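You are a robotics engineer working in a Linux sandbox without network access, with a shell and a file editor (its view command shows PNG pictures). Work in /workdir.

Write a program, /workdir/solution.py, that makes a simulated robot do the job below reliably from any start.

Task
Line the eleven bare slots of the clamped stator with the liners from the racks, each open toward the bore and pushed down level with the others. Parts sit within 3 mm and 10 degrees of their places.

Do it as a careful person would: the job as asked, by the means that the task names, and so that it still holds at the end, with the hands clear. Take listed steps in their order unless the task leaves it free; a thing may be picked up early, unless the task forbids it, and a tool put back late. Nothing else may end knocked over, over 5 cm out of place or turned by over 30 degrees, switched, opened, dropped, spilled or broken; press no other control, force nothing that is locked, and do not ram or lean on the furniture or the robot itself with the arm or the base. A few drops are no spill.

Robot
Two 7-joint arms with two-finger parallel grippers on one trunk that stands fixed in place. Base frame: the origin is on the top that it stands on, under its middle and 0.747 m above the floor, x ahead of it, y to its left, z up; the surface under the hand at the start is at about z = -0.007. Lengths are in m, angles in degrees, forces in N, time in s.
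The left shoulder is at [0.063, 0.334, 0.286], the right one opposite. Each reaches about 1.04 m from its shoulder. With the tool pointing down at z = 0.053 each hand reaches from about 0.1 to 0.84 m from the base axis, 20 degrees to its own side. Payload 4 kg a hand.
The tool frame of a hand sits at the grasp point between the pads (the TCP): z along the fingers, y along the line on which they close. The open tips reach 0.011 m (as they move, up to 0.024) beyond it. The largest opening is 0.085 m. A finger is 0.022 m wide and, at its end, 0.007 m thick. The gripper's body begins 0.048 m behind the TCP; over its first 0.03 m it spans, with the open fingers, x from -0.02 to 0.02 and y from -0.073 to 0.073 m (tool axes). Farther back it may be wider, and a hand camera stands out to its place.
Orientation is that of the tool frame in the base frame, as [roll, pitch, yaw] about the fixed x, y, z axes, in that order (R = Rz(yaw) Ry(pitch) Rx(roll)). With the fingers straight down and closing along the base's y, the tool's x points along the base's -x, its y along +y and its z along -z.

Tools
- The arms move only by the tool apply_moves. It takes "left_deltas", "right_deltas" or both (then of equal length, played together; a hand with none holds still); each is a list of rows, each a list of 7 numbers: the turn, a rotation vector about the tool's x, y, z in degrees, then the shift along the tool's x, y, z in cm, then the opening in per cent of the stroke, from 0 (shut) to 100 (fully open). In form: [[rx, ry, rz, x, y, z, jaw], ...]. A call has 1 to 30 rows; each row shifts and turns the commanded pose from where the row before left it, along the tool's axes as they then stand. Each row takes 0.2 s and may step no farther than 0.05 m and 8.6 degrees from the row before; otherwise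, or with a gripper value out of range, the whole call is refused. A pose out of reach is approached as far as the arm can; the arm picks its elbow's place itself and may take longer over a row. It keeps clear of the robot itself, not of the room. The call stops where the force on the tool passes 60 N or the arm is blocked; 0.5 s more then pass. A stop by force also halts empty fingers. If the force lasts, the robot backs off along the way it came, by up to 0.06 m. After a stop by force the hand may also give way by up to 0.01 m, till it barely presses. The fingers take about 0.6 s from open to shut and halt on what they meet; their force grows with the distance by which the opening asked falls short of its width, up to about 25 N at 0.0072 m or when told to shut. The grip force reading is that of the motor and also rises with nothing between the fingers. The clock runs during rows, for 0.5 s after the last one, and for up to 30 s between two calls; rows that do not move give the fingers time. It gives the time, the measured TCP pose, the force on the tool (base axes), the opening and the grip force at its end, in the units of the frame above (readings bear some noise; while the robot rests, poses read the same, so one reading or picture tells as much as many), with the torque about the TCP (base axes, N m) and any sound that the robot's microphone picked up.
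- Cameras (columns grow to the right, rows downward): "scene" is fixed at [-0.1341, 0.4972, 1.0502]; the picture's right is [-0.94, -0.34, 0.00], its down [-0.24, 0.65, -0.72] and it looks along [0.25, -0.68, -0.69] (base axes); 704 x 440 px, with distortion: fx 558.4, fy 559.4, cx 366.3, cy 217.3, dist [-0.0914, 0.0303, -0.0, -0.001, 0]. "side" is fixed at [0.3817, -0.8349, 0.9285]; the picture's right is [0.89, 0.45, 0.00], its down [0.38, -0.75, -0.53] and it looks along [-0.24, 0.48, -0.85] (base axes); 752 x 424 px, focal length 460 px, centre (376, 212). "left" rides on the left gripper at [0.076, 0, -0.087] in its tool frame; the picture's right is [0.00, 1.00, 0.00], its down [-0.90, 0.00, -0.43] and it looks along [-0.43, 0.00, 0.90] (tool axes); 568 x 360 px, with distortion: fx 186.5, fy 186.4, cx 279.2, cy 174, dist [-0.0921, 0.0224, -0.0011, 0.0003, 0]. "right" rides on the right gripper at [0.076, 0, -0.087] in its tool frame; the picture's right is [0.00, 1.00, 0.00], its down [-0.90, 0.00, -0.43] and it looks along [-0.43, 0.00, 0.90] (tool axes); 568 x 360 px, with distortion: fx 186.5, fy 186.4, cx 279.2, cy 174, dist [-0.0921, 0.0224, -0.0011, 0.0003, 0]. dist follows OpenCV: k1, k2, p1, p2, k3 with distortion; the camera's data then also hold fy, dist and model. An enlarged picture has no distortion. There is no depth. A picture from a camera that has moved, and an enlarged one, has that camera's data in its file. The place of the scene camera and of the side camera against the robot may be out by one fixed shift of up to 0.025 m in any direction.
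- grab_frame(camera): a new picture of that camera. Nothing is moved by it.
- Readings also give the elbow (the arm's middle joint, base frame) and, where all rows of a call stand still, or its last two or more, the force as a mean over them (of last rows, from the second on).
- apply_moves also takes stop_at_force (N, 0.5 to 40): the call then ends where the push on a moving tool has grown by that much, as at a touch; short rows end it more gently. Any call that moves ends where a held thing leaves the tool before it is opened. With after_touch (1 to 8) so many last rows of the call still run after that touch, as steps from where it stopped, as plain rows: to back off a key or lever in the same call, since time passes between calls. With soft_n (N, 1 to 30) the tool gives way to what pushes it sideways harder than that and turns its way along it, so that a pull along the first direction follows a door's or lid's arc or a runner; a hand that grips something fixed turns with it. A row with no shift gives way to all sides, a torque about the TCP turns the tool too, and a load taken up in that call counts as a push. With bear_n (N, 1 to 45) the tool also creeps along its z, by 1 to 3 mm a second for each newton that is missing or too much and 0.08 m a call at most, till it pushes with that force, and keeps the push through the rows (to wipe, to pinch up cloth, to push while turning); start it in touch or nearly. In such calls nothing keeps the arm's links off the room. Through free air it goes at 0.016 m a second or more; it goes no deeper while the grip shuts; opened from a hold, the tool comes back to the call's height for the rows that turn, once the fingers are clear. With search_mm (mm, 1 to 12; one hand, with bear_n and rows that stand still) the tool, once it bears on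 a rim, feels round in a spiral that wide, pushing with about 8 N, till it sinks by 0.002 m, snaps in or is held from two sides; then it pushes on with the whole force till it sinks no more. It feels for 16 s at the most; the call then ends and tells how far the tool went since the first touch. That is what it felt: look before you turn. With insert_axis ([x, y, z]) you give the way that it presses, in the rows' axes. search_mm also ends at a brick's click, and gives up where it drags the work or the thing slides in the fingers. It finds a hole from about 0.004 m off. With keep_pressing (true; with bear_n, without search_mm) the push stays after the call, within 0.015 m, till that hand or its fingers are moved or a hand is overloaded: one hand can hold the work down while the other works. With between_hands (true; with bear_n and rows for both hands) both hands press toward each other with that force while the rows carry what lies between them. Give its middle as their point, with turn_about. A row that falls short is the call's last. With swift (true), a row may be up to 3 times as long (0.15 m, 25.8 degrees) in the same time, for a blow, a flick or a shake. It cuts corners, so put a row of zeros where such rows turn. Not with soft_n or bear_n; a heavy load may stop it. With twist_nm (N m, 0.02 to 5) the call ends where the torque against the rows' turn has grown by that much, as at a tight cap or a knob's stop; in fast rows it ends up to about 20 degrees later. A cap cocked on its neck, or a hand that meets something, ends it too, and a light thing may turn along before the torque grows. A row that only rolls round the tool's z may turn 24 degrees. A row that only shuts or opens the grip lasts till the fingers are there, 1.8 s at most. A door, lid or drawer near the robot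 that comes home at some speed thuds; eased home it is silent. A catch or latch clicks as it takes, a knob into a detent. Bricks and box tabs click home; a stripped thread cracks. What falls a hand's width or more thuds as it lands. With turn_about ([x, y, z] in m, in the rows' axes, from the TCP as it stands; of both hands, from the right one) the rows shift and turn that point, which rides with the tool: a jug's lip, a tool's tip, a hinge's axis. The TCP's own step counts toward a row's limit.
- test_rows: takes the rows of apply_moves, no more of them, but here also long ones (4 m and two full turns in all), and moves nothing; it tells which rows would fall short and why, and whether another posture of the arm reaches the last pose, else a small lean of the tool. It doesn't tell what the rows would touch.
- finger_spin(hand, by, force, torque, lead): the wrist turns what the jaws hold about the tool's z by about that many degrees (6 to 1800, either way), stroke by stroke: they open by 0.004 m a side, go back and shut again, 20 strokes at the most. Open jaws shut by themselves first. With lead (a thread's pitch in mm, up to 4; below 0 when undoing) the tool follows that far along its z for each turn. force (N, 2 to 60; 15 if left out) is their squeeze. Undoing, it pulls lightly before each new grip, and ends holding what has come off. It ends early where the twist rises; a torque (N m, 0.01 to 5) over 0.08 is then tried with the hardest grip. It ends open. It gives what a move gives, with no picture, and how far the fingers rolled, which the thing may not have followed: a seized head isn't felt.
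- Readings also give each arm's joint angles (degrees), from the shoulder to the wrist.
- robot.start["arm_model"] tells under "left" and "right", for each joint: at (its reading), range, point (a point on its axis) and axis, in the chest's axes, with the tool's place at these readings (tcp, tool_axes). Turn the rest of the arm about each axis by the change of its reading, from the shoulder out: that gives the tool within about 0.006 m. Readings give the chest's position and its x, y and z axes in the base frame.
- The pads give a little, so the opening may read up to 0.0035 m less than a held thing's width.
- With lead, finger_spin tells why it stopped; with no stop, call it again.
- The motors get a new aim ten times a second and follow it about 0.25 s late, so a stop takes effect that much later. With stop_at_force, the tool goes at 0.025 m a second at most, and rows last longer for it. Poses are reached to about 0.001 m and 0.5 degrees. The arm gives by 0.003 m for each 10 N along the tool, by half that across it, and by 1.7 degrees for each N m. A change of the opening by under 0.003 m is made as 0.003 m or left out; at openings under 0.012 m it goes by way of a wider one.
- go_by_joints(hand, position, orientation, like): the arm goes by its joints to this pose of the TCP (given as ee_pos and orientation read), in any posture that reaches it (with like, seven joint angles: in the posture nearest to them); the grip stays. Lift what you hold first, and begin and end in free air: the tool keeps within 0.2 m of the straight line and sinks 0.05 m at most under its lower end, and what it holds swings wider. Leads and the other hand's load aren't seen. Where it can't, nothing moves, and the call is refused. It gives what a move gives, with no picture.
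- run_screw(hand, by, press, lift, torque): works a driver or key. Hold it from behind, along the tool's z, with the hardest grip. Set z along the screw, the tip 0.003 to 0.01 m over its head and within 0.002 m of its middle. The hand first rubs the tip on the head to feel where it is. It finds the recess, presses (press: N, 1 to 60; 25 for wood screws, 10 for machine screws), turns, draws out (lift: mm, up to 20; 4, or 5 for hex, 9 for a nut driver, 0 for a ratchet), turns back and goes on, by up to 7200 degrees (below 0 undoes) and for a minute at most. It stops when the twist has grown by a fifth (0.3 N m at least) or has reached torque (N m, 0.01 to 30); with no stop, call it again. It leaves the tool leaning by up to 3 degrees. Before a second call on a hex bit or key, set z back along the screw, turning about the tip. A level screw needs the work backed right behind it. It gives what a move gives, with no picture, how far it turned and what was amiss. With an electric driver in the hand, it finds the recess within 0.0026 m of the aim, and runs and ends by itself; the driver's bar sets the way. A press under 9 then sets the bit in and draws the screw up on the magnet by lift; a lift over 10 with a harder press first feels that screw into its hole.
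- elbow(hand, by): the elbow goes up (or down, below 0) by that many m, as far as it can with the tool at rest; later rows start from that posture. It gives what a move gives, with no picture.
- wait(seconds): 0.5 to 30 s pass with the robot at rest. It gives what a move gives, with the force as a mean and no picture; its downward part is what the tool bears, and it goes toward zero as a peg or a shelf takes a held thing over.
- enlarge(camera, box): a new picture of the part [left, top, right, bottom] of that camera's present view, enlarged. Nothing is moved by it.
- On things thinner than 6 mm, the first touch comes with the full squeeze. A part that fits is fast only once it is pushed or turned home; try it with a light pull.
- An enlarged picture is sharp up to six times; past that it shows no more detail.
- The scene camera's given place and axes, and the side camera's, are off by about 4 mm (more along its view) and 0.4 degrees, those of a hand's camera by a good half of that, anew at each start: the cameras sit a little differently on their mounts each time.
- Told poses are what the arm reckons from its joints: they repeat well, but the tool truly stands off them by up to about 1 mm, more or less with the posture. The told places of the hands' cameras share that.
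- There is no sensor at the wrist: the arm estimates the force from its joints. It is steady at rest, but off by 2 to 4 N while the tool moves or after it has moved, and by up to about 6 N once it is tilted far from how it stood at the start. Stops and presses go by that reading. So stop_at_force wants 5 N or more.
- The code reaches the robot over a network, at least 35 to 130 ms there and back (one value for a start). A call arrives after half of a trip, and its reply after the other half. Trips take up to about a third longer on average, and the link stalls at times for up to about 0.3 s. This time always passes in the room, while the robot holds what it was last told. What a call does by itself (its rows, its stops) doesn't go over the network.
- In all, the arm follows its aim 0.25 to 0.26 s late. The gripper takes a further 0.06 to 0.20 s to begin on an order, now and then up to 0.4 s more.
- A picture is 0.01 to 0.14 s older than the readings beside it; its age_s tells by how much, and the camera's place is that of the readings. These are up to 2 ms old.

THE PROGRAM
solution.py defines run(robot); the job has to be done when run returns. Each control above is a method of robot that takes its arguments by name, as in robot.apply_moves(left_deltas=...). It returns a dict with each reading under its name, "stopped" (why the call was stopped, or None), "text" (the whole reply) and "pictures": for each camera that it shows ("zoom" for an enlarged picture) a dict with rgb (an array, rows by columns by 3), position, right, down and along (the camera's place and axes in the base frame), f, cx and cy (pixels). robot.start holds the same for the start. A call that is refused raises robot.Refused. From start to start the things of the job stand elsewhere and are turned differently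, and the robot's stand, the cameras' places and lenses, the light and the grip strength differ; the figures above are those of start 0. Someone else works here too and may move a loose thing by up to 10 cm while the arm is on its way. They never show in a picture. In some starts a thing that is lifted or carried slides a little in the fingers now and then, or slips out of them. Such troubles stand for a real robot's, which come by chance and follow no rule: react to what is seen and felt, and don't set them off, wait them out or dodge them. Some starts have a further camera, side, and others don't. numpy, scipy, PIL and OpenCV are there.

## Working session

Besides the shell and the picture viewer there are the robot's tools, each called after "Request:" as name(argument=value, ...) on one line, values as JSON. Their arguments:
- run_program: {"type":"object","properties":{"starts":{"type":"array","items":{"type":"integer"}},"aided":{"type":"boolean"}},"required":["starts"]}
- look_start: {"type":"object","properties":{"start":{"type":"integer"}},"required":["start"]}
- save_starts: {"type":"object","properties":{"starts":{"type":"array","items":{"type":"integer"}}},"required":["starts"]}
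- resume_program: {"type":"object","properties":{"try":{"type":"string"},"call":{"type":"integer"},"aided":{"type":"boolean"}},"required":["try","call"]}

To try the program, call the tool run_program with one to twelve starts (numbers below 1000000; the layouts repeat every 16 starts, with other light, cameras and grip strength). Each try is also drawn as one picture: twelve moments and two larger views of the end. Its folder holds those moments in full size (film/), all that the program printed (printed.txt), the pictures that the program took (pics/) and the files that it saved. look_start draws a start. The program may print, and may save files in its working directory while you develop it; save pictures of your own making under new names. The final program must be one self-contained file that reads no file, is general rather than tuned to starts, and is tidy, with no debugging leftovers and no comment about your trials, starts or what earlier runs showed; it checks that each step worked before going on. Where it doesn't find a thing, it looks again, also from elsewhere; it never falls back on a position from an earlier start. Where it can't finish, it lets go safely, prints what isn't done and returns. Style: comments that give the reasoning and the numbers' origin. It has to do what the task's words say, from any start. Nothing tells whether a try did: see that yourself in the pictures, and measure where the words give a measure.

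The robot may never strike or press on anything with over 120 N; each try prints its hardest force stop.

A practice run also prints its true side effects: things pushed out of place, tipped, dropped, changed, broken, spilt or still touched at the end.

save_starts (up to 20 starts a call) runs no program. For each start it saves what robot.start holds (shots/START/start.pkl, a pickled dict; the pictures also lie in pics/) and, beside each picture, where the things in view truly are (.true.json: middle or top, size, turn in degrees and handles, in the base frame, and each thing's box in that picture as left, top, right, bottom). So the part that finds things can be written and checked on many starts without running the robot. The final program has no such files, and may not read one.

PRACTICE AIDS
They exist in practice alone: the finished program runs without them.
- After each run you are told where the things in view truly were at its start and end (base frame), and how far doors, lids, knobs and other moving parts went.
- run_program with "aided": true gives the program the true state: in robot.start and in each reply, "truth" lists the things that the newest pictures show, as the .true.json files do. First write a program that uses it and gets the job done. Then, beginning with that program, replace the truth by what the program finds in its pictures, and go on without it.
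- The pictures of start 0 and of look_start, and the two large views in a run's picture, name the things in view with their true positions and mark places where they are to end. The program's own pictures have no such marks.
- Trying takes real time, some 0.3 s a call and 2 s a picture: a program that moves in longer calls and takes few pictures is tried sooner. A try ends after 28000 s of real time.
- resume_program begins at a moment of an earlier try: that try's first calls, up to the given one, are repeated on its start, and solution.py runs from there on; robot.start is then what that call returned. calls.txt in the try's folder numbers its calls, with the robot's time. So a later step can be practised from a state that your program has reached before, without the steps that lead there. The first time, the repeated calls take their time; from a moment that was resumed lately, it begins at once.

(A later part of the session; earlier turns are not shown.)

```bash
cd /workdir && cat src/b3_bench.py src/b4_liner.py src/b5_stray.py src/c_plan.py
```

```text
# ---------------------------------------------------------------- leaflet and racks

# The corners of the lower half of the leaflet's face, from the middle of its lower edge.
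LEAFLET_FACE = apply(turn(LEAFLET_LEAN * Y), np.array(
    [(0, 1, 1), (0, 1, 0), (0, -1, 0), (0, -1, 1)]) * (0, LEAFLET_WIDTH / 2, LEAFLET_SLOPE / 2))


def locate_leaflet(view, bench):
    """The pose of the leaflet that stands behind the stator, and the share of it that shows."""
    outline = polyline(LEAFLET_FACE, STEP, 10 * MM)
    poses = variations(bench @ shift(0.18 * X), x=span(0.1, 5 * MM), y=span(0.25, 8 * MM), rz=span(24, 1.5))
    scores = match(view, outline, poses, reach=8 * MM * view.scale(bench[:3, 3]), full=0.6)
    return fit(view, outline, poses[scores.argmax()], (10, 10, 0.01, 0.01, 0.01, 3), (12, 3))[0], scores.max()


def woodiness(rgb):
    """1 for the racks' orange wood, 0 for grey, green and yellow."""
    red, green, blue = np.moveaxis(np.nan_to_num(rgb) + 5, -1, 0)
    return np.clip((red / green - 1.1) / 0.1, 0, 1) * np.clip((green / blue - 1.1) / 0.1, 0, 1)


def spot_rack(view, bench, side):
    """The likeliest rack on that side (+1 left, -1 right) of the stator: (score, pose, length)."""
    step = 3 * MM
    local = level_grid(np.array([0, side * 0.28, RACK_HEIGHT / 2]), 0.34, step)
    wood = woodiness(view.sample(apply(bench, local))) * (np.linalg.norm(local, axis=-1) > 0.11)
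    near = flat_distance(local, side * 0.28 * Y) < 0.2
    around = level_grid(np.zeros(3), 0.14, step)
    best = (-np.inf, None, None)
    for yaw, length in itertools.product(span(88, 4), RACK_LENGTHS):
        outside = box_distance(turn(yaw * Z), (RACK_WIDTH / 2, length / 2, 1))(around)
        inside, border = outside < 0, (outside > 0) & (outside < 0.03)
        # Wood all round it speaks for a tray or a board.
        score = near * signal.fftconvolve(wood, inside / inside.sum() - 2 * border / border.sum(), "same")
        if score.max() > best[0]:
            place = local[np.unravel_index(score.argmax(), score.shape)]
            best = (score.max(), bench @ shift(place * (1, 1, 0)) @ turn(yaw * Z), length)
    return best


# ---------------------------------------------------------------- liners and fingers

def spot_rims(view, pose, half, yaws):
    """The poses of the upright liners whose rims show level with this pose, clearest first."""
    step = 0.25 * MM
    local = level_grid(np.zeros(3), half, step)
    uv = view.project(apply(pose, local))
    lines = np.array([[0, 0, 0, *heading(angle)] for angle in range(0, 180, 15)])
    ridges = [clarity(view, uv, normal, RIDGE, 2) for normal in trace(view, lines, pose)[1]]
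    scores = np.zeros((len(yaws), *local.shape[:2]), np.float32)
    sides = [polyline(ends, RIDGE, 0.8 * MM) for ends in zip(RIM_CORNERS, RIM_CORNERS[1:])]
    for (score, yaw), side in itertools.product(zip(scores, yaws), sides):
        # All five sides count alike: the short ones tell which way the liner is open.
        share = ridges[round((bearing(side[0, 3:6]) + yaw) / 15) % len(ridges)] / len(side) / len(sides)
        for offset in np.rint(apply(turn(yaw * Z), side[:, :3])[:, :2] / step).astype(int):
            score += np.roll(share, -offset, (0, 1))
    found = []
    while scores.max() > 0.5:
        k, i, j = np.unravel_index(scores.argmax(), scores.shape)
        found.append(pose @ shift(local[i, j]) @ turn(yaws[k] * Z))
        scores[:, flat_distance(local, local[i, j]) < 22 * MM] = 0
    return found


def pad_outline(opening):
    """The grey side of each wide open pad (34 x 5 mm, behind 1.5 mm of rubber) and its far edge."""
    lines = [((11, 1.5, 6), (11, 1.5, -26), STEP), ((11, 6.5, -26), (11, 6.5, -3), STEP),
             ((11, 0, 7.3), (11, 6.5, 7.3), BORDER), ((11, 1.5, -26.7), (11, 6.5, -26.7), BORDER),
             ((-11, 0, 6), (-11, 0, -26), BORDER)]
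    return np.vstack([polyline(((MM * np.array([a, b]) + opening / 2 * Y) * (1, side, 1))[::side], look)
                      for a, b, look in lines for side in (-1, 1)])


def locate_tool(view, tool, opening):
    """Where the pads show the tool to be, and the share of their outline that fits."""
    outline = pad_outline(opening)
    poses = variations(tool, x=span(9 * MM, MM), y=span(8 * MM, 0.7 * MM), z=span(10 * MM, MM))
    guess = best_match(view, outline[::3], poses, reach=3, full=0.5)
    return fit(view, outline, guess, (3, 3, 3, 0.2, 0.2, 0.2), (1, 0.6, 0.4), tool)


def both_sides(a, b, look, spacing):
    """The line from a to b on either half of a liner, all in mm."""
    return np.vstack([polyline(MM * np.array([a, b]) * (1, side, 1), look, spacing * MM) for side in (-1, 1)])


# What the hand camera sees of a liner from behind. A rack hides its foot. The pads hide its
# neck and shade its rim, all but the legs' tips, which show how it is twisted.
UPPER_BACK = polyline(mirrored([(7.85, 2.2, 0)]), BORDER, 0.3 * MM)
STANDING = np.vstack([UPPER_BACK, RIM[RIM[:, 0] < 5 * MM], both_sides((6, 4.6, 6), (6, 4.6, 46), BORDER, 2)])
HELD = np.vstack([UPPER_BACK,
                  both_sides((-8.2, 2.26, 0), (-5.7, 2.54, 0), RIDGE, 0.25),
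                  both_sides((-5.7, 2.54, 0), (5.55, 3.81, 0), BORDER, 0.8),
                  both_sides((5.7, 3.95, 0), (8.2, 2.6, 0), BORDER, 0.4),
                  both_sides((6, 4.6, 28), (6, 4.6, 72), BORDER, 2),
                  polyline(mirrored([(5.6, 4.0, 76), (8.25, 2.55, 76)])[::-1], STEP, 0.4 * MM)])
PINCH = MM * np.array([5.8, 0, 12])   # the pads hold a liner by its widest line, and it turns about that


def locate_standing(view, liner):
    """The pose of the upright liner near the expected one, and the share of it that shows."""
    poses = variations(liner, x=span(8 * MM, 0.4 * MM), y=span(8 * MM, 0.3 * MM), rz=span(6, 3))
    scores = match(view, STANDING, poses, reach=2, full=0.3)
    return fit(view, STANDING, poses[scores.argmax()], (5, 5, 0.01, 1, 0.01, 5), (0.8, 0.4))[0], scores.max()


def fold_twist(view, liner):
    """By how much the liner is twisted from this pose, going by the two folds down its back."""
    # The folds run 2.8 mm to either side, and 2.8 mm before the flanks that placed the liner.
    # They are faint, so the picture is averaged along them.
    across, twists = span(4, 0.05), span(9, 0.2)
    back = MM * np.stack(np.broadcast_arrays(9, across[:, None], np.arange(32, 68, 0.25)), -1)
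    shades = np.nan_to_num(view.sample(apply(liner, back))).mean(1)
    change = np.linalg.norm(ndimage.gaussian_filter1d(shades, 2, axis=0, order=1), axis=1)
    return twists[sum(np.interp(2.8 * (side + np.radians(twists)), across, change) for side in (-1, 1)).argmax()]


def locate_held(view, liner):
    """The pose of the liner in the fingers, near the one it was taken in, and the share that fits."""
    outline, expected = HELD - np.r_[PINCH, 0, 0, 0, 0], liner @ shift(PINCH)
    # First how it has slid along the pads, then how it is twisted between them.
    pose = best_match(view, outline[::2], variations(
        expected, z=span(14 * MM, 0.4 * MM), ry=span(15, 0.25), rz=span(5, 5)), reach=2, full=0.3)
    pose = best_match(view, outline, variations(
        pose, y=span(0.8 * MM, 0.2 * MM), rx=span(0.9, 0.3), rz=[-turn_between(expected, pose)[2]]))
    pose, _ = fit(view, outline, pose, (0.6, 0.5, 0.6, 0.7, 1, 0.01), (0.6, 0.4), expected)
    twist = turn(fold_twist(view, pose @ shift(-PINCH)) * Z)
    pose, share = fit(view, outline, pose @ twist, (0.6, 0.5, 0.6, 0.7, 1, 0.1), (0.4, 0.4), expected @ twist)
    return pose @ shift(-PINCH), share


def locate_slot(view, stator, bare, slot, tool, liner):
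    """The stator's pose from those slots round this one that fingers and liner leave in view."""
    outline = ring_outline(bare)
    uv = view.project(apply(stator, outline[:, :3]))
    end, flank, finger = view.project(np.vstack([
        apply(liner, MM * np.array([(10, 0, 76), (6, 6, 50)])), apply(tool, (PAD_HALF, 0, TIP_REACH))]))
    aside, width = np.abs(uv[:, 0] - end[0]), abs(flank[0] - end[0])
    hidden = ((uv[:, 1] > end[1]) & (aside < width)) | ((uv[:, 1] > finger[1]) & (aside < 5 * width))
    near = unit(outline[:, :3]) @ heading(slot * SLOT_STEP) > 0.4
    outline = outline[near & ~hidden]
    # Under half the slots' 15 mm pitch, so that no slot is taken for its neighbour.
    offsets = span(6 * MM, 0.5 * MM)
    guess = best_match(view, outline, variations(stator, x=offsets, y=offsets), reach=2, full=0.5)
    return fit(view, outline, guess, (3, 3, 2, 0.15, 0.15, 0.5), (1.5, 1, 0.7), stator)


# ---------------------------------------------------------------- a fallen liner

def greyness(rgb):
    """1 for grey, about 0.5 for a white wall in the bench's green light; 0 for bench, wood and black."""
    red, green, blue = np.moveaxis(np.nan_to_num(rgb) + 1, -1, 0)
    tint = np.maximum(np.abs(red / green - 1.01), np.abs(blue / green - 0.95) / 1.5)
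    return np.clip((0.2 - tint) / 0.14, 0, 1) * np.clip(green / 10 - 1, 0, 1)


def silhouette_match(view, poses):
    """How well the picture shows a grey bar with a liner's silhouette; these poses are of its middle."""
    section = MM * np.array([(x * a, y * b, 0) for x, y in ((9, 2.7), (5, 4.5)) for a in (-1, 1) for b in (-1, 1)])
    middle, axis = poses[:, None, :3, 3], poses[:, None, :3, 2]
    corners = section @ poses[:, :3, :3].transpose(0, 2, 1)
    ray = unit(middle - view.pose[:3, 3])
    across = unit(np.cross(axis, ray))
    along = np.cross(ray, across)

    def outermost(direction):
        return np.take_along_axis(corners, (corners * direction).sum(-1, keepdims=True).argmax(1, keepdims=True), 1)

    def edge(points, outward):
        """Grey 3 mm within, another colour or darker 3 mm without, and the change midway."""
        inner, before, after, outer = view.sample(points + MM * np.reshape([-3, -1, 1, 3], (4, 1, 1, 1)) * outward)
        grey = greyness(inner)
        brighter = (inner - outer).mean(-1) / (inner.mean(-1) + 30)
        shown = np.maximum(2 * (grey - greyness(outer)), np.minimum(2 * grey, 1) * np.tanh(3 * brighter))
        midway = ((before - after) * (inner - outer)).sum(-1) / (((inner - outer) ** 2).sum(-1) + 30)
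        return np.nan_to_num(shown.clip(0, 1) * (0.4 + 0.6 * midway.clip(0, 1))).mean(1)

    stations = np.linspace(-0.45, 0.45, 7)[:, None] * LINER_LENGTH * axis
    sides = [edge(middle + stations + outermost(s * across), s * across) for s in (-1, 1)]
    ends = [edge(middle + s * LINER_LENGTH / 2 * axis + 0.7 * outermost(s * along)
                 + np.array([[-0.4], [0.4]]) * outermost(across), s * along) for s in (-1, 1)]
    return np.sqrt(np.prod(sides, 0)) * (1 + np.sum(ends, 0)) / 3


def spot_stray(views, centre, half, gap):
    """The likeliest liner, lying any way, outside the known things: (score, pose of its middle).

    gap gives a point's distance from those things. Many guesses each climb toward a better
    match by random steps, which shrink as the guesses are thinned out.
    """
    def score(poses):
        # Three views have to agree, hence a geometric mean; something may hide the liner in a fourth.
        each = np.sort([silhouette_match(view, poses) for view in views], 0)[-3:]
        mean = np.exp(np.log(each + 0.1).mean(0)) - 0.1
        spine = poses[:, None, :3, 3] + MM * np.array([[-30], [0], [30]]) * poses[:, None, :3, 2]
        return mean * (gap(spine).min(1) > 0)

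    random = np.random.default_rng(0)
    points = np.vstack([level_grid(centre + height * Z, half, 3 * MM).reshape(-1, 3)
                        for height in np.arange(4 * MM, 0.1, 4 * MM)])
    grey = np.mean([greyness(view.sample(points)) for view in views], 0)
    points = points[(grey > 0.45) & (gap(points) > 2 * MM)]
    if not len(points):
        return 0, None
    poses = np.tile(np.eye(4), (30000, 1, 1))
    # What has fallen is most likely low and level.
    weight = 1 / (points[:, 2] - centre[2] + 0.01) ** 2
    poses[:, :3, 3] = random.choice(points, len(poses), p=weight / weight.sum())
    angles = random.uniform(0, 360, (len(poses), 3))
    angles[:, 1] = 90 + 8 * random.standard_cauchy(len(poses))
    poses[:, :3, :3] = Rotation.from_euler("ZYZ", angles, degrees=True).as_matrix()
    scores = np.concatenate([score(some) for some in np.split(poses, 10)])
    for count, step in zip(np.geomspace(300, 3, 36).astype(int), np.geomspace(4, 0.15, 36)):
        best = np.argsort(-scores)[:count]
        steps = step * random.normal(size=(count, 1500 // count, 6)) * (MM, MM, 2 * MM, 2, 2, 10)
        steps[:, 0] = 0
        trials = poses[best, None] @ motions(steps.reshape(-1, 6)).reshape(count, -1, 4, 4)
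        results = score(trials.reshape(-1, 4, 4)).reshape(count, -1)
        poses, scores = trials[np.arange(count), results.argmax(1)], results.max(1)
    pose = poses[scores.argmax()]
    # Propped on the lowest thing there is, the stator's plate, it would slope by 9 degrees.
    slope = np.degrees(np.arcsin(pose[2, 2]))
    if abs(slope) < 7:
        pose = pose @ turn(slope * unit(np.cross(Z, pose[:3, 2])) @ pose[:3, :3])
    return scores.max(), pose


# ---------------------------------------------------------------- planning

# Balls (x, y, z, radius; tool frame) that cover the hand: linkage, body, wrist,
# hand camera and its strut, the box opposite, and the wrist's sensor head.
HAND_BALLS = MM * np.array(
    [(0, y, -72, 25) for y in (-50, -17, 17, 50)] + [(0, 0, z, 44) for z in range(-115, -300, -45)]
    + [(82, 0, -103, 25), (50, 0, -120, 20), (-43, 0, -105, 27),
       (60, 28, -157, 27), (60, -28, -157, 27)])
LINK_RADIUS = 0.055
# The trunk between the arms: its foot, the plate on that, and the post leaning back.
TRUNK = [rod_distance((0, 0, 0), (0, 0, 0.03), 0.06),
         box_distance(shift((-0.02, 0, 0.098)), (0.088, 0.028, 0.012)),
         rod_distance((0, 0, 0.1), (-0.21, 0, 0.8), 0.022)]
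JOINT_MARGIN = np.array([10, 8, 10, 1.5, 10, 4, 10])   # room for the elbow's own drift
CLEARANCE, TIGHT_CLEARANCE = 12 * MM, 4 * MM   # on the way; at the work, if need be
NO_POSTURES = np.empty((0, 7)), np.empty(0)


class Chain:
    """The kinematics of one arm, for many postures at once."""

    def __init__(self, start, hand):
        model = start["arm_model"][hand]
        chest = shift(start["chest position"])
        chest[:3, :3] = np.transpose(start["chest axes"])
        self.at, self.limits = np.array(model["at"]), np.array(model["range"])
        self.points = apply(chest, model["point"])
        self.axes = unit(np.array(model["axis"]) @ chest[:3, :3].T)
        tool = shift(model["tcp"])
        tool[:3, :3] = np.transpose(model["tool_axes"])
        self.tool = chest @ tool
        # With all joints at zero the arm is upright and its axes are +-z and y by turns.
        tool, points, axes = self.frames(np.zeros((1, 7)))
        self.upright_tool, self.signs = tool[0, :3, :3], np.sign(axes[0].sum(1))
        self.foot = points[0, 0] * (1, 1, 0)
        self.shoulder = self.foot + points[0, 1, 2] * Z
        self.upper, self.fore = np.diff(points[0, [1, 3, 5], 2])
        # Drawn-in postures high over the bench, to park in or to pass through.
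        options = [self.stances([downward(self.foot + 0.2 * heading(yaw) + 0.45 * Z, yaw)], [])
                   for yaw in range(-150, 151, 30)]
        self.rests = np.array([q[cost.argmin()] for q, cost in options if len(q)])

    def frames(self, q):
        """The tool's pose and each joint's point and axis, for each row of q."""
        motion = np.tile(np.eye(4), (len(q), 1, 1))
        points, axes = [], []
        for point, axis, angle in zip(self.points, self.axes, np.radians(q - self.at).T):
            points.append(motion[:, :3, :3] @ point + motion[:, :3, 3])
            axes.append(motion[:, :3, :3] @ axis)
            motion[:, :3, :3] @= Rotation.from_rotvec(angle[:, None] * axis).as_matrix()
            motion[:, :3, 3] = points[-1] - motion[:, :3, :3] @ point
        return motion @ self.tool, np.stack(points, 1), np.stack(axes, 1)

    def follow(self, q, pose):
        """The postures nearest to q that reach the pose, and which of them are valid."""
        for _ in range(12):
            tool, points, axes = self.frames(q)
            twist = Rotation.from_matrix(pose[:3, :3] @ tool[:, :3, :3].transpose(0, 2, 1))
            # 0.3 m, the hand's length, makes turns comparable with shifts.
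            error = np.hstack([pose[:3, 3] - tool[:, :3, 3], 0.3 * twist.as_rotvec()])
            reached = np.linalg.norm(error, axis=1) < 0.3 * MM
            if reached.all():
                break
            rates = np.concatenate([np.cross(axes, tool[:, None, :3, 3] - points), 0.3 * axes], 2)
            normal = rates.transpose(0, 2, 1) @ rates + 1e-5 * np.eye(6)
            step = np.degrees(rates @ np.linalg.solve(normal, error[..., None]))[..., 0]
            q = q + step / np.maximum(1, np.abs(step).max(1, keepdims=True) / 15)
        spare = np.minimum(q - self.limits[:, 0], self.limits[:, 1] - q)
        # A nearly straight elbow follows rows badly.
        return q, reached & (spare > JOINT_MARGIN).all(1) & (q[:, 3] > 20)

    def postures(self, pose):
        """Postures that reach the pose, with how far each swings the elbow from upright."""
        wrist = pose[:3, 3] - pose[:3, 2] * np.linalg.norm(self.tool[:3, 3] - self.points[5])
        reach = wrist - self.shoulder
        cosine = (reach @ reach - self.upper ** 2 - self.fore ** 2) / (2 * self.upper * self.fore)
        if not -0.86 < cosine < 0.97:
            return NO_POSTURES
        bend = np.arccos(cosine)
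        lean = np.arccos(unit(reach)[2]) - np.arctan2(self.fore * np.sin(bend),
                                                      self.upper + self.fore * cosine)
        swings = np.array([1.0, -15, 15, -30, 30, -45, 45])   # 1, as 0 may be singular
        upper = (Rotation.from_rotvec(swings[:, None] * unit(reach), degrees=True)
                 * Rotation.from_euler("ZY", [np.radians(bearing(reach)), lean]))
        hand = ((upper * Rotation.from_rotvec(bend * Y)).inv()
                * Rotation.from_matrix(pose[:3, :3] @ self.upright_tool.T))

        def both_ways(rotation):
            angles = rotation.as_euler("ZYZ", degrees=True)
            return angles, (angles * (1, -1, 1) + (360, 180, 360)) % 360 - 180

        elbow = np.full((len(swings), 1), np.degrees(bend))
        seeds = [np.hstack([a, elbow, b]) for a in both_ways(upper) for b in both_ways(hand)]
        q, valid = self.follow(np.vstack(seeds) * self.signs, pose)
        return q[valid], np.abs(np.tile(swings, 4))[valid]

    def body(self, q):
        """The arm in that posture, as obstacles for the other one."""
        (tool,), (points,), _ = self.frames(q[None])
        return [rod_distance(self.shoulder, points[3], LINK_RADIUS),
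                rod_distance(points[3], points[5], LINK_RADIUS),
                rod_distance(points[5], apply(tool, -0.04 * Z), 0.075),
                rod_distance(*apply(tool, [(0.07, 0, -0.11), (0.06, 0, -0.16)]), 0.05)]

    def gaps(self, q, obstacles, tip_balls=(), root=True):
        """For each posture, its gaps to the obstacles and to the arm's own root."""
        tool, points, _ = self.frames(q)
        balls = np.vstack([HAND_BALLS, *tip_balls])
        hand = balls[:, :3] @ tool[:, :3, :3].transpose(0, 2, 1) + tool[:, None, :3, 3]
        elbow, wrist = points[:, 3:4], points[:, 5:6]
        t = np.linspace(0, 1, 6)[:, None]
        centres = np.concatenate(
            [hand, wrist + t * (elbow - wrist), elbow + 0.7 * t * (self.shoulder - elbow)], 1)
        radii = np.r_[balls[:, 3], np.full(2 * len(t), LINK_RADIUS)]
        gaps = [(distance(centres) - radii).min(1) for distance in obstacles]
        if root:
            gaps += [(rod_distance(self.shoulder, end, LINK_RADIUS)(hand) - balls[:, 3]).min(1)
                     for end in (self.foot, elbow)]
        return np.transpose(gaps)

    def stances(self, poses, obstacles, tip_balls=()):
        """Postures at poses[0] from which straight moves reach the other poses, with costs."""
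        balls = np.vstack([HAND_BALLS, *tip_balls])
        if any((distance(apply(poses[-1], balls[:, :3])) < balls[:, 3]).any() for distance in obstacles):
            return NO_POSTURES
        first, swing = self.postures(poses[0])
        if not len(first):
            return NO_POSTURES
        q, good, gap, spare = first, True, np.inf, np.inf
        for pose in poses:
            q, valid = self.follow(q, pose)
            good = good & valid
            gap = np.minimum(gap, self.gaps(q, obstacles, tip_balls))
            spare = np.minimum(spare, (self.limits[:, 1] - np.abs(q) - JOINT_MARGIN).min(1))
        # In degrees of joint travel that are worth avoiding the flaw: a swung elbow, a
        # wound-up arm, a joint near its end, a narrow gap.
        cost = (swing + 0.3 * np.abs(first[:, [2, 4]]).sum(1) + 10 * np.maximum(0, 6 - spare)
                + 0.25 * (np.maximum(0, 35 - gap / MM) ** 2).sum(1))
        good = good & (gap.min(1) > TIGHT_CLEARANCE)
        return first[good], cost[good]

    def passable(self, a, b, obstacles, tip_balls):
        """Whether the joints may run straight from posture a to posture b."""
        t = np.linspace(0, 1, int(np.abs(b - a).max() / 2) + 8)[:, None]
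        q = a + t * (b - a)
        tcp = self.frames(q)[0][:, :3, 3]
        # go_by_joints refuses to stray by 0.2 m or to sink by 0.05 m.
        if (np.linalg.norm(tcp - tcp[0] - t * (tcp[-1] - tcp[0]), axis=1).max() > 0.16
                or tcp[:, 2].min() < min(tcp[0, 2], tcp[-1, 2]) - 0.035):
            return False
        gap = self.gaps(q, obstacles, tip_balls).min(1)
        return gap.min() > min(CLEARANCE, gap[0] - MM, gap[-1] - MM)

    def route(self, a, b, obstacles, tip_balls):
        """The shortest passable series of postures from a to b, or None."""
        nodes = [a, b, *self.rests]
        for q in (a, b, (a + b) / 2):
            for height in (0.04, 0.12, 0.22):
                over, valid = self.follow(q[None], raised(self.frames(q[None])[0][0], height))
                nodes += list(over[valid])
        gaps = self.gaps(np.array(nodes), obstacles, tip_balls).min(1)
        if gaps[1] < 0:
            return None
        nodes[2:] = itertools.compress(nodes[2:], gaps[2:] > TIGHT_CLEARANCE)
        queue, reached = [(0.0, [0])], set()
        while queue:
            length, path = heapq.heappop(queue)
            here = path[-1]
            if here in reached or (
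                    here and not self.passable(nodes[path[-2]], nodes[here], obstacles, tip_balls)):
                continue
            if here == 1:
                return [nodes[i] for i in path[1:]]
            reached.add(here)
            for i in set(range(len(nodes))) - reached:
                # Each stop on the way takes about as long as 20 degrees of travel.
                travel = np.linalg.norm(nodes[i] - nodes[here]) + 20
                heapq.heappush(queue, (length + travel, path + [i]))
        return None
```

```bash
cd /workdir && cat src/d_arm.py src/e_job.py
```

```text
# ---------------------------------------------------------------- the arms

def tip_reach(opening):
    """How far the fingertips stand beyond the TCP; they draw back on an arc as they open."""
    return TIP_REACH - 12.5 * MM * (opening / STROKE) ** 3


def finger_balls(opening):
    """Balls that cover the fingertips, the fingers and their links at this opening."""
    half, tip = opening / MM / 2, tip_reach(opening) / MM
    balls = [(0, half + 8, tip - 28, 13), (0, half / 2 + 11, -38, 21)]
    for x in (-1, 1):
        balls += [(7 * x, half + 3.5, tip - 4, 4), (5.5 * x, half + 4, tip - 13, 6.5),
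                  (6 * x, half + 24, -28, 11), (6 * x, half / 2 + 40, -48, 13)]
    return [MM * np.array([x, side * y, z, r]) for side in (-1, 1) for x, y, z, r in balls]


class Arm:
    """One arm with its gripper and hand camera."""

    def __init__(self, robot, hand):
        self.robot, self.hand, self.reply = robot, hand, robot.start
        self.chain = Chain(robot.start, hand)
        self.aim, self.opening = self.pose, STROKE   # as last commanded
        self.lens = View(robot.start["pictures"][hand])
        self.camera = np.linalg.inv(self.pose) @ self.lens.pose   # in the tool frame
        self.cast = np.ones(3)
        self.held = None   # the pose of the liner in the fingers, in the tool frame

    @property
    def pose(self):
        pose = shift(self.reply[self.hand + "_ee_pos"])
        angles = self.reply[self.hand + "_orientation"]
        pose[:3, :3] = Rotation.from_euler("xyz", angles, degrees=True).as_matrix()
        return pose

    @property
    def joints(self):
        return np.array(self.reply[self.hand + "_joint angles"], float)

    @property
    def width(self):
        return self.reply[self.hand + "_grip_width"]

    def tip_balls(self):
        """Balls that cover the fingers as they stand, and what they hold."""
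        balls = finger_balls(self.width)
        if self.held is not None:
            balls += [(*apply(self.held, z * Z), 11 * MM) for z in np.linspace(0, LINER_LENGTH - 5 * MM, 6)]
        return balls

    def note(self, reply, aim):
        """Takes in a move's reply; False if the move was stopped or fell short."""
        self.reply = reply
        arrived = not reply["stopped"] and np.linalg.norm((self.pose - aim)[:3, 3]) < 3 * MM
        self.aim = aim if arrived else self.pose
        if self.held is not None and self.width < max(self.opening + MM, LINER_WIDTH / 2):
            self.held = None
            raise Setback("a liner slipped out of the fingers", self.pose[:3, 3])
        return arrived

    def move(self, pose, step=20 * MM, **options):
        """Moves straight to the pose, by that step a row; False if it did not get there."""
        start = self.aim
        twist, way = turn_between(start, pose), (pose - start)[:3, 3]
        count = int(max(np.linalg.norm(way) / step, np.linalg.norm(twist) / 5)) + 1
        poses = [shift(way * t) @ start @ turn(twist * t) for t in np.linspace(0, 1, count + 1)]
        rows = [np.r_[twist / count, 100 * way / count @ here[:3, :3], 100 * self.opening / STROKE].tolist()
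                for here in poses[:-1]]
        for first in range(0, count, 30):
            reply = self.robot.apply_moves(**{self.hand + "_deltas": rows[first:first + 30]}, **options)
            if not self.note(reply, poses[min(first + 30, count)]):
                return False
        return True

    def lift(self, height, step=20 * MM, **options):
        return self.move(raised(self.aim, height), step, **options)

    def settle(self, pose, point):
        """Moves to the pose and trims it till this point of the tool is where it belongs."""
        self.move(pose)
        # The arm follows in steps of about 1 mm, so the demand is eased from try to try.
        for tolerance in MM * np.array([0.35, 0.5, 0.65, 0.8]):
            miss = (apply(pose, point) - apply(self.pose, point)) * (1, 1, 0)
            if np.linalg.norm(miss) < tolerance:
                break
            self.move(shift(miss) @ self.aim)

    def grip(self, opening):
        self.opening = opening
        rows = [[0, 0, 0, 0, 0, 0, 100 * opening / STROKE]] * 2
        self.note(self.robot.apply_moves(**{self.hand + "_deltas": rows}), self.aim)

    def pinch(self):
        """Takes a liner by whichever of its sizes lies between the fingers; False if none does."""
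        # 4 mm of squeeze make about 8 N. The full grip buckles a liner except across its width.
        for size in (LINER_LENGTH, LINER_DEPTH, LINER_WIDTH):
            if size < self.opening:
                self.grip(size - 4 * MM)
                if self.width > size - 3 * MM:
                    return self.width < size + 3 * MM
        return False

    def take_posture(self, q):
        pose = self.chain.frames(q[None])[0][0]
        angles = Rotation.from_matrix(pose[:3, :3]).as_euler("xyz", degrees=True)
        try:
            reply = self.robot.go_by_joints(hand=self.hand, position=pose[:3, 3].tolist(),
                                            orientation=angles.tolist(), like=q.tolist())
        except self.robot.Refused as refusal:
            raise Blocked(f"the {self.hand} arm refused a move: {refusal}") from None
        if not self.note(reply, pose):
            raise Blocked(f"the {self.hand} arm was stopped on its way")

    def look(self, points):
        """An enlarged picture that takes in these points."""
        camera = self.pose @ self.camera
        uv = self.lens.project(points, camera)
        box = np.clip([uv.min(0) - 2, uv.max(0) + 2], 0, self.lens.rgb.shape[1::-1])
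        reply = self.robot.enlarge(camera=self.hand, box=box.astype(int).ravel().tolist())
        return View(reply["pictures"]["zoom"], camera, self.cast)

    def calibrate(self):
        """Corrects the camera's place on the hand by where it sees the pads; False if it doesn't."""
        self.grip(STROKE)
        view = self.look(apply(self.pose, MM * np.array([(11, -58, -30), (11, 58, -30), (11, 0, 15)])))
        seen, share = locate_tool(view, self.pose, self.width)
        if share > 0.7:
            self.camera = np.linalg.inv(seen) @ view.pose
        return share > 0.7


# ---------------------------------------------------------------- the workplace

def nearest(obstacles, points):
    return np.min([distance(points) for distance in obstacles], 0)


class Workplace:
    """What has been seen on the bench, and the arms' ways through it."""

    def __init__(self, robot):
        self.arms = [Arm(robot, hand) for hand in ("left", "right")]
        # The poses of the stator's top face and of the bench under it have x toward slot 0.
        self.stator = self.bench = self.leaflet = None
        self.bare = list(SLOTS_TO_LINE)
        self.racks, self.liners = [], []
        self.spots = []   # the places on the free bench where a liner may stand
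        self.missed = []   # the places where a liner could not be picked

    def other(self, arm):
        return self.arms[arm is self.arms[0]]

    def fixtures(self, arm=None):
        """What this arm keeps clear of wherever it works."""
        found = TRUNK + [rod_distance(other.chain.foot, other.chain.shoulder + 0.1 * Z, LINK_RADIUS + 0.01)
                         for other in self.arms if other is not arm]
        if self.bench is not None:
            # The stator is bolted square to a bench in a corner, 0.43 and 0.73 m from the walls.
            found += [box_distance(self.bench @ shift(middle), 1) for middle in (-Z, 1.41 * X, -1.7 * Y)]
            # Beyond 0.54 m to its sides come other work, up to 0.1 m high, and the bench's end.
            found += [box_distance(self.bench @ shift((0, y, -0.9)), 1) for y in (-1.54, 1.54)]
        if self.leaflet is None:
            return found + [lambda points: points[..., 2] - 0.28]   # above it, wherever it is
        return found + [leaflet_distance(self.leaflet)]

    def parts(self):
        """What the fingers may come near on purpose: liners, racks, and the stator with plate and clamps."""
        found = [rod_distance(*apply(liner, [9 * MM * Z, LINER_LENGTH * Z]), 9 * MM) for liner in self.liners]
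        found += [box_distance(rack, (RACK_WIDTH / 2, length / 2, RACK_HEIGHT)) for rack, length in self.racks]
        if self.bench is not None:
            found += [ring_distance(self.bench, BORE_RADIUS, RING_RADIUS, STACK_HEIGHT + SEAT_PROUD / 2),
                      box_distance(self.bench, (0.095, 0.11, 0.012))]
            found += [box_distance(self.bench @ shift(y * Y), (0.009, 0.017, 0.1)) for y in (-0.089, 0.089)]
        return found

    def travel(self, arm, posture):
        other = self.other(arm)
        obstacles = self.fixtures(arm) + self.parts() + other.chain.body(other.joints)
        route = arm.chain.route(arm.joints, posture, obstacles, arm.tip_balls())
        if route is None:
            raise Blocked(f"no free way for the {arm.hand} arm")
        for q in route:
            arm.take_posture(q)

    def make_way(self, arm, postures):
        """Parks the other arm away from these postures and from the ways between them."""
        idle = self.other(arm)
        stops = [arm.joints, *postures]
        swept = [rod for a, b in zip(stops, stops[1:]) for q in np.linspace(a, b, 5)
                 for rod in arm.chain.body(q)]
        rests = idle.chain.rests
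        options = np.vstack([idle.joints, rests[idle.chain.gaps(rests, self.fixtures(idle)).min(1) > CLEARANCE]])
        room = idle.chain.gaps(options, swept, idle.tip_balls(), root=False).min(1)
        # Up to 70 mm, each mm of room is worth 5 degrees of joint travel.
        cost = np.linalg.norm(options - idle.joints, axis=1) - 5 * np.minimum(room / MM, 70)
        for choice in np.argsort(cost):
            if choice == 0:
                return
            with contextlib.suppress(Blocked):
                return self.travel(idle, options[choice])

    def go_to_any(self, poses, arms=None, depth=0, opening=None):
        """Takes an arm to the easiest of the poses that has that depth free below it; gives that arm."""
        options = []
        for arm in arms or self.arms:
            obstacles = self.fixtures(arm) + self.parts()
            tip_balls = arm.tip_balls() if opening is None else finger_balls(opening)
            for pose in poses:
                way = [raised(pose, -down) for down in np.linspace(0, depth, 4 if depth else 1)]
                for q, cost in zip(*arm.chain.stances(way, obstacles, tip_balls)):
                    options.append((cost + 0.5 * np.linalg.norm(q - arm.joints), arm, q))
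        for _, arm, q in sorted(options, key=lambda option: option[0])[:12]:
            with contextlib.suppress(Blocked):
                if opening is not None:
                    arm.grip(opening)
                self.make_way(arm, [q])
                self.travel(arm, q)
                return arm
        raise Blocked("no arm gets to where it is needed")

    def watch(self, point, height, side=None):
        """Brings a hand camera that high over the point, or 20 degrees off toward that side; gives its arm."""
        ways = [(yaw, 0) for yaw in range(0, 360, 30)] if side is None else [
            (side + 90 * sign + play, 0.36 * sign) for sign in (-1, 1) for play in (-25, 0, 25)]
        # The view that is free of the fingers is wide, and has its middle 7 degrees off the tool's axis.
        return self.go_to_any([downward(point, yaw) @ shift(height * np.array([0.12, aside, -1]))
                               @ shift(-self.arms[0].camera[:3, 3]) for yaw, aside in ways])

    def vantages(self, point, height):
        """Yields an arm with its camera over the point, then on three sides of it, where one gets there."""
        for side in (None, 0, 120, 240):
            with contextlib.suppress(Blocked):
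                yield self.watch(point, height, side)

    def sight_stator(self):
        """Roughly where the stator is. The walls are not known yet, so the hands stay by the trunk."""
        for arm in self.arms:
            arm.lift(max(0, 0.42 - arm.aim[2, 3]), 40 * MM)
        sightings, calibrated = [], set()
        for x, y, z in ((0.25, 0.2, 0.45), (0.22, 0.08, 0.52), (0.2, 0.2, 0.55)):
            for arm, side in zip(self.arms, (1, -1)):
                self.go_to_any([downward((x, side * y, z), 0)], [arm])
                if arm.calibrate():
                    calibrated.add(arm)
                middle, half = np.array([0.27, side * 0.22, STACK_HEIGHT]), z - 0.05
                view = arm.look(disc(middle, half))
                arm.cast *= colour_cast(view)
                sightings.append(spot_stator(view, middle, half, 2 * MM))
            score, stator = max(sightings, key=lambda sighting: sighting[0])
            # A clean beat scores about 0.6, other patterns under 0.2.
            if score > 0.3 and len(calibrated) == len(self.arms):
                break
        return stator[:3, 3]

    def find_stator(self):
        middle = self.sight_stator()
        for arm in self.vantages(middle, 0.36):
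            view = arm.look(disc(middle, RING_RADIUS + 8 * MM))
            stator, share = locate_stator(view, middle)
            if share > 0.5:
                break
        else:
            raise Setback("the stator is not to be seen")
        middle_slot = ndimage.uniform_filter1d(lined_scores(view, stator), len(SLOTS_TO_LINE), mode="wrap").argmin()
        self.stator = stator @ turn(middle_slot * SLOT_STEP * Z)
        self.bench = raised(self.stator, -STACK_HEIGHT)

    def find_leaflet(self):
        middle = apply(self.bench, 0.18 * X)
        for arm in self.vantages(middle, 0.53):
            leaflet, share = locate_leaflet(arm.look(disc(middle, 0.4)), self.bench)
            if share > 0.5:
                self.leaflet = leaflet
                return
        raise Setback("the leaflet, which the hands must keep clear of, is not to be seen")

    def find_bare_slots(self):
        middle, scores = self.stator[:3, 3], []
        # A fallen liner may hide a slot's mouth, so one that was bare has to show a clear rim.
        doubt = 0.3 * np.isin(SLOTS_TO_LINE, self.bare)
        for arm in self.vantages(middle, 0.22):
            view = arm.look(disc(middle, RING_RADIUS + 3 * MM))
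            stator, share = locate_stator(view, middle)
            if share > 0.5:
                # The outline alone does not tell which slot is slot 0.
                self.stator = stator @ turn(round(turn_between(stator, self.stator)[2] / SLOT_STEP) * SLOT_STEP * Z)
                scores.append(lined_scores(view, self.stator)[SLOTS_TO_LINE] - doubt)
                if np.abs(np.mean(scores, 0)).min() > 0.1:
                    break
        if not scores:
            raise Setback("the slots are not to be seen")
        self.bare = list(itertools.compress(SLOTS_TO_LINE, np.mean(scores, 0) < 0))

    def find_rack(self, side):
        middle = apply(self.bench, side * 0.28 * Y)
        for arm in self.vantages(middle, 0.5):
            score, rack, length = spot_rack(arm.look(disc(middle, 0.3)), self.bench, side)
            if score > 0.45:
                self.racks.append((rack, length))
                return rack
        raise Setback("a rack is not to be seen")

    def misses(self, pose):
        return sum(flat_distance(pose[:3, 3], place) < 10 * MM for place in self.missed)

    def add_liners(self, liners):
        for liner in liners:
            known = any(flat_distance(liner[:3, 3], other[:3, 3]) < 15 * MM for other in self.liners)
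            # One that was missed twice cannot be had as it stands: it counts as fallen.
            if not known and self.misses(liner) < 2:
                self.liners.append(liner)

    def find_upright(self, spot):
        """Looks for a liner that stands on the free bench at this spot; False if there is none to pick."""
        top, count = np.r_[spot[:2], self.bench[2, 3] + LINER_LENGTH], len(self.liners)
        for arm in self.vantages(top, 0.22):
            self.add_liners(spot_rims(arm.look(disc(top, 0.04)), downward(top, 0), 20 * MM, range(0, 360, 3))[:1])
            if len(self.liners) > count:
                self.spots.append(spot)
                return True
        return False

    def find_liners(self):
        spots, self.spots, self.racks, self.liners = self.spots, [], [], []
        yaws = np.r_[span(12, 3), 180 + span(12, 3)]
        for side in (-1, 1):
            tops = self.find_rack(side) @ downward(RACKED_HEIGHT * Z, 0)
            arm = self.watch(tops[:3, 3], 0.28)
            # A picture of half a rack is just fine enough to show the rims.
            for half in (tops @ shift(-0.055 * Y), tops @ shift(0.055 * Y)):
                self.add_liners(spot_rims(arm.look(disc(half[:3, 3], 0.06)), half, (0.04, 0.075), yaws))
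        for spot in spots:
            self.find_upright(spot)

    def search(self, place, half, height):
        """The likeliest liner within half of this place, other than the known ones: (score, pose)."""
        place, known = np.r_[place[:2], self.bench[2, 3]], self.fixtures() + self.parts()
        views = [arm.look([*disc(place, half), *disc(place + 0.1 * Z, half / 2)])
                 for arm in self.vantages(place, height)]
        if len(views) < 2:
            return 0, None
        for view in views:
            view.blank(apply(self.leaflet, LEAFLET_FACE))   # its white margin looks like a liner
        return spot_stray(views, place, half, lambda points: nearest(known, points))

    def find_stray(self, lost_at):
        """The pose of the middle of a liner that is in no rack; the search begins where it was lost."""
        areas = apply(self.bench, [(x, y, 0) for x in (-0.13, 0.09) for y in np.linspace(-0.36, 0.36, 4)])
        # One in plain view scores over 0.5. One that is half hidden may score 0.35, and so may a bolt.
        best, found = 0.3, None
        for place in [lost_at, *sorted(areas, key=lambda area: flat_distance(area, lost_at))]:
            score, stray = self.search(place, 0.15, 0.33)
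            if score > best - 0.05:
                score, stray = self.search(stray[:3, 3], 0.05, 0.27)
            if score > best and score - 0.05 * self.misses(stray) > best:
                best, found = score - 0.05 * self.misses(stray), stray
            if best > 0.5:
                break
        if found is None:
            raise Setback("a missing liner is not to be seen")
        return found
```

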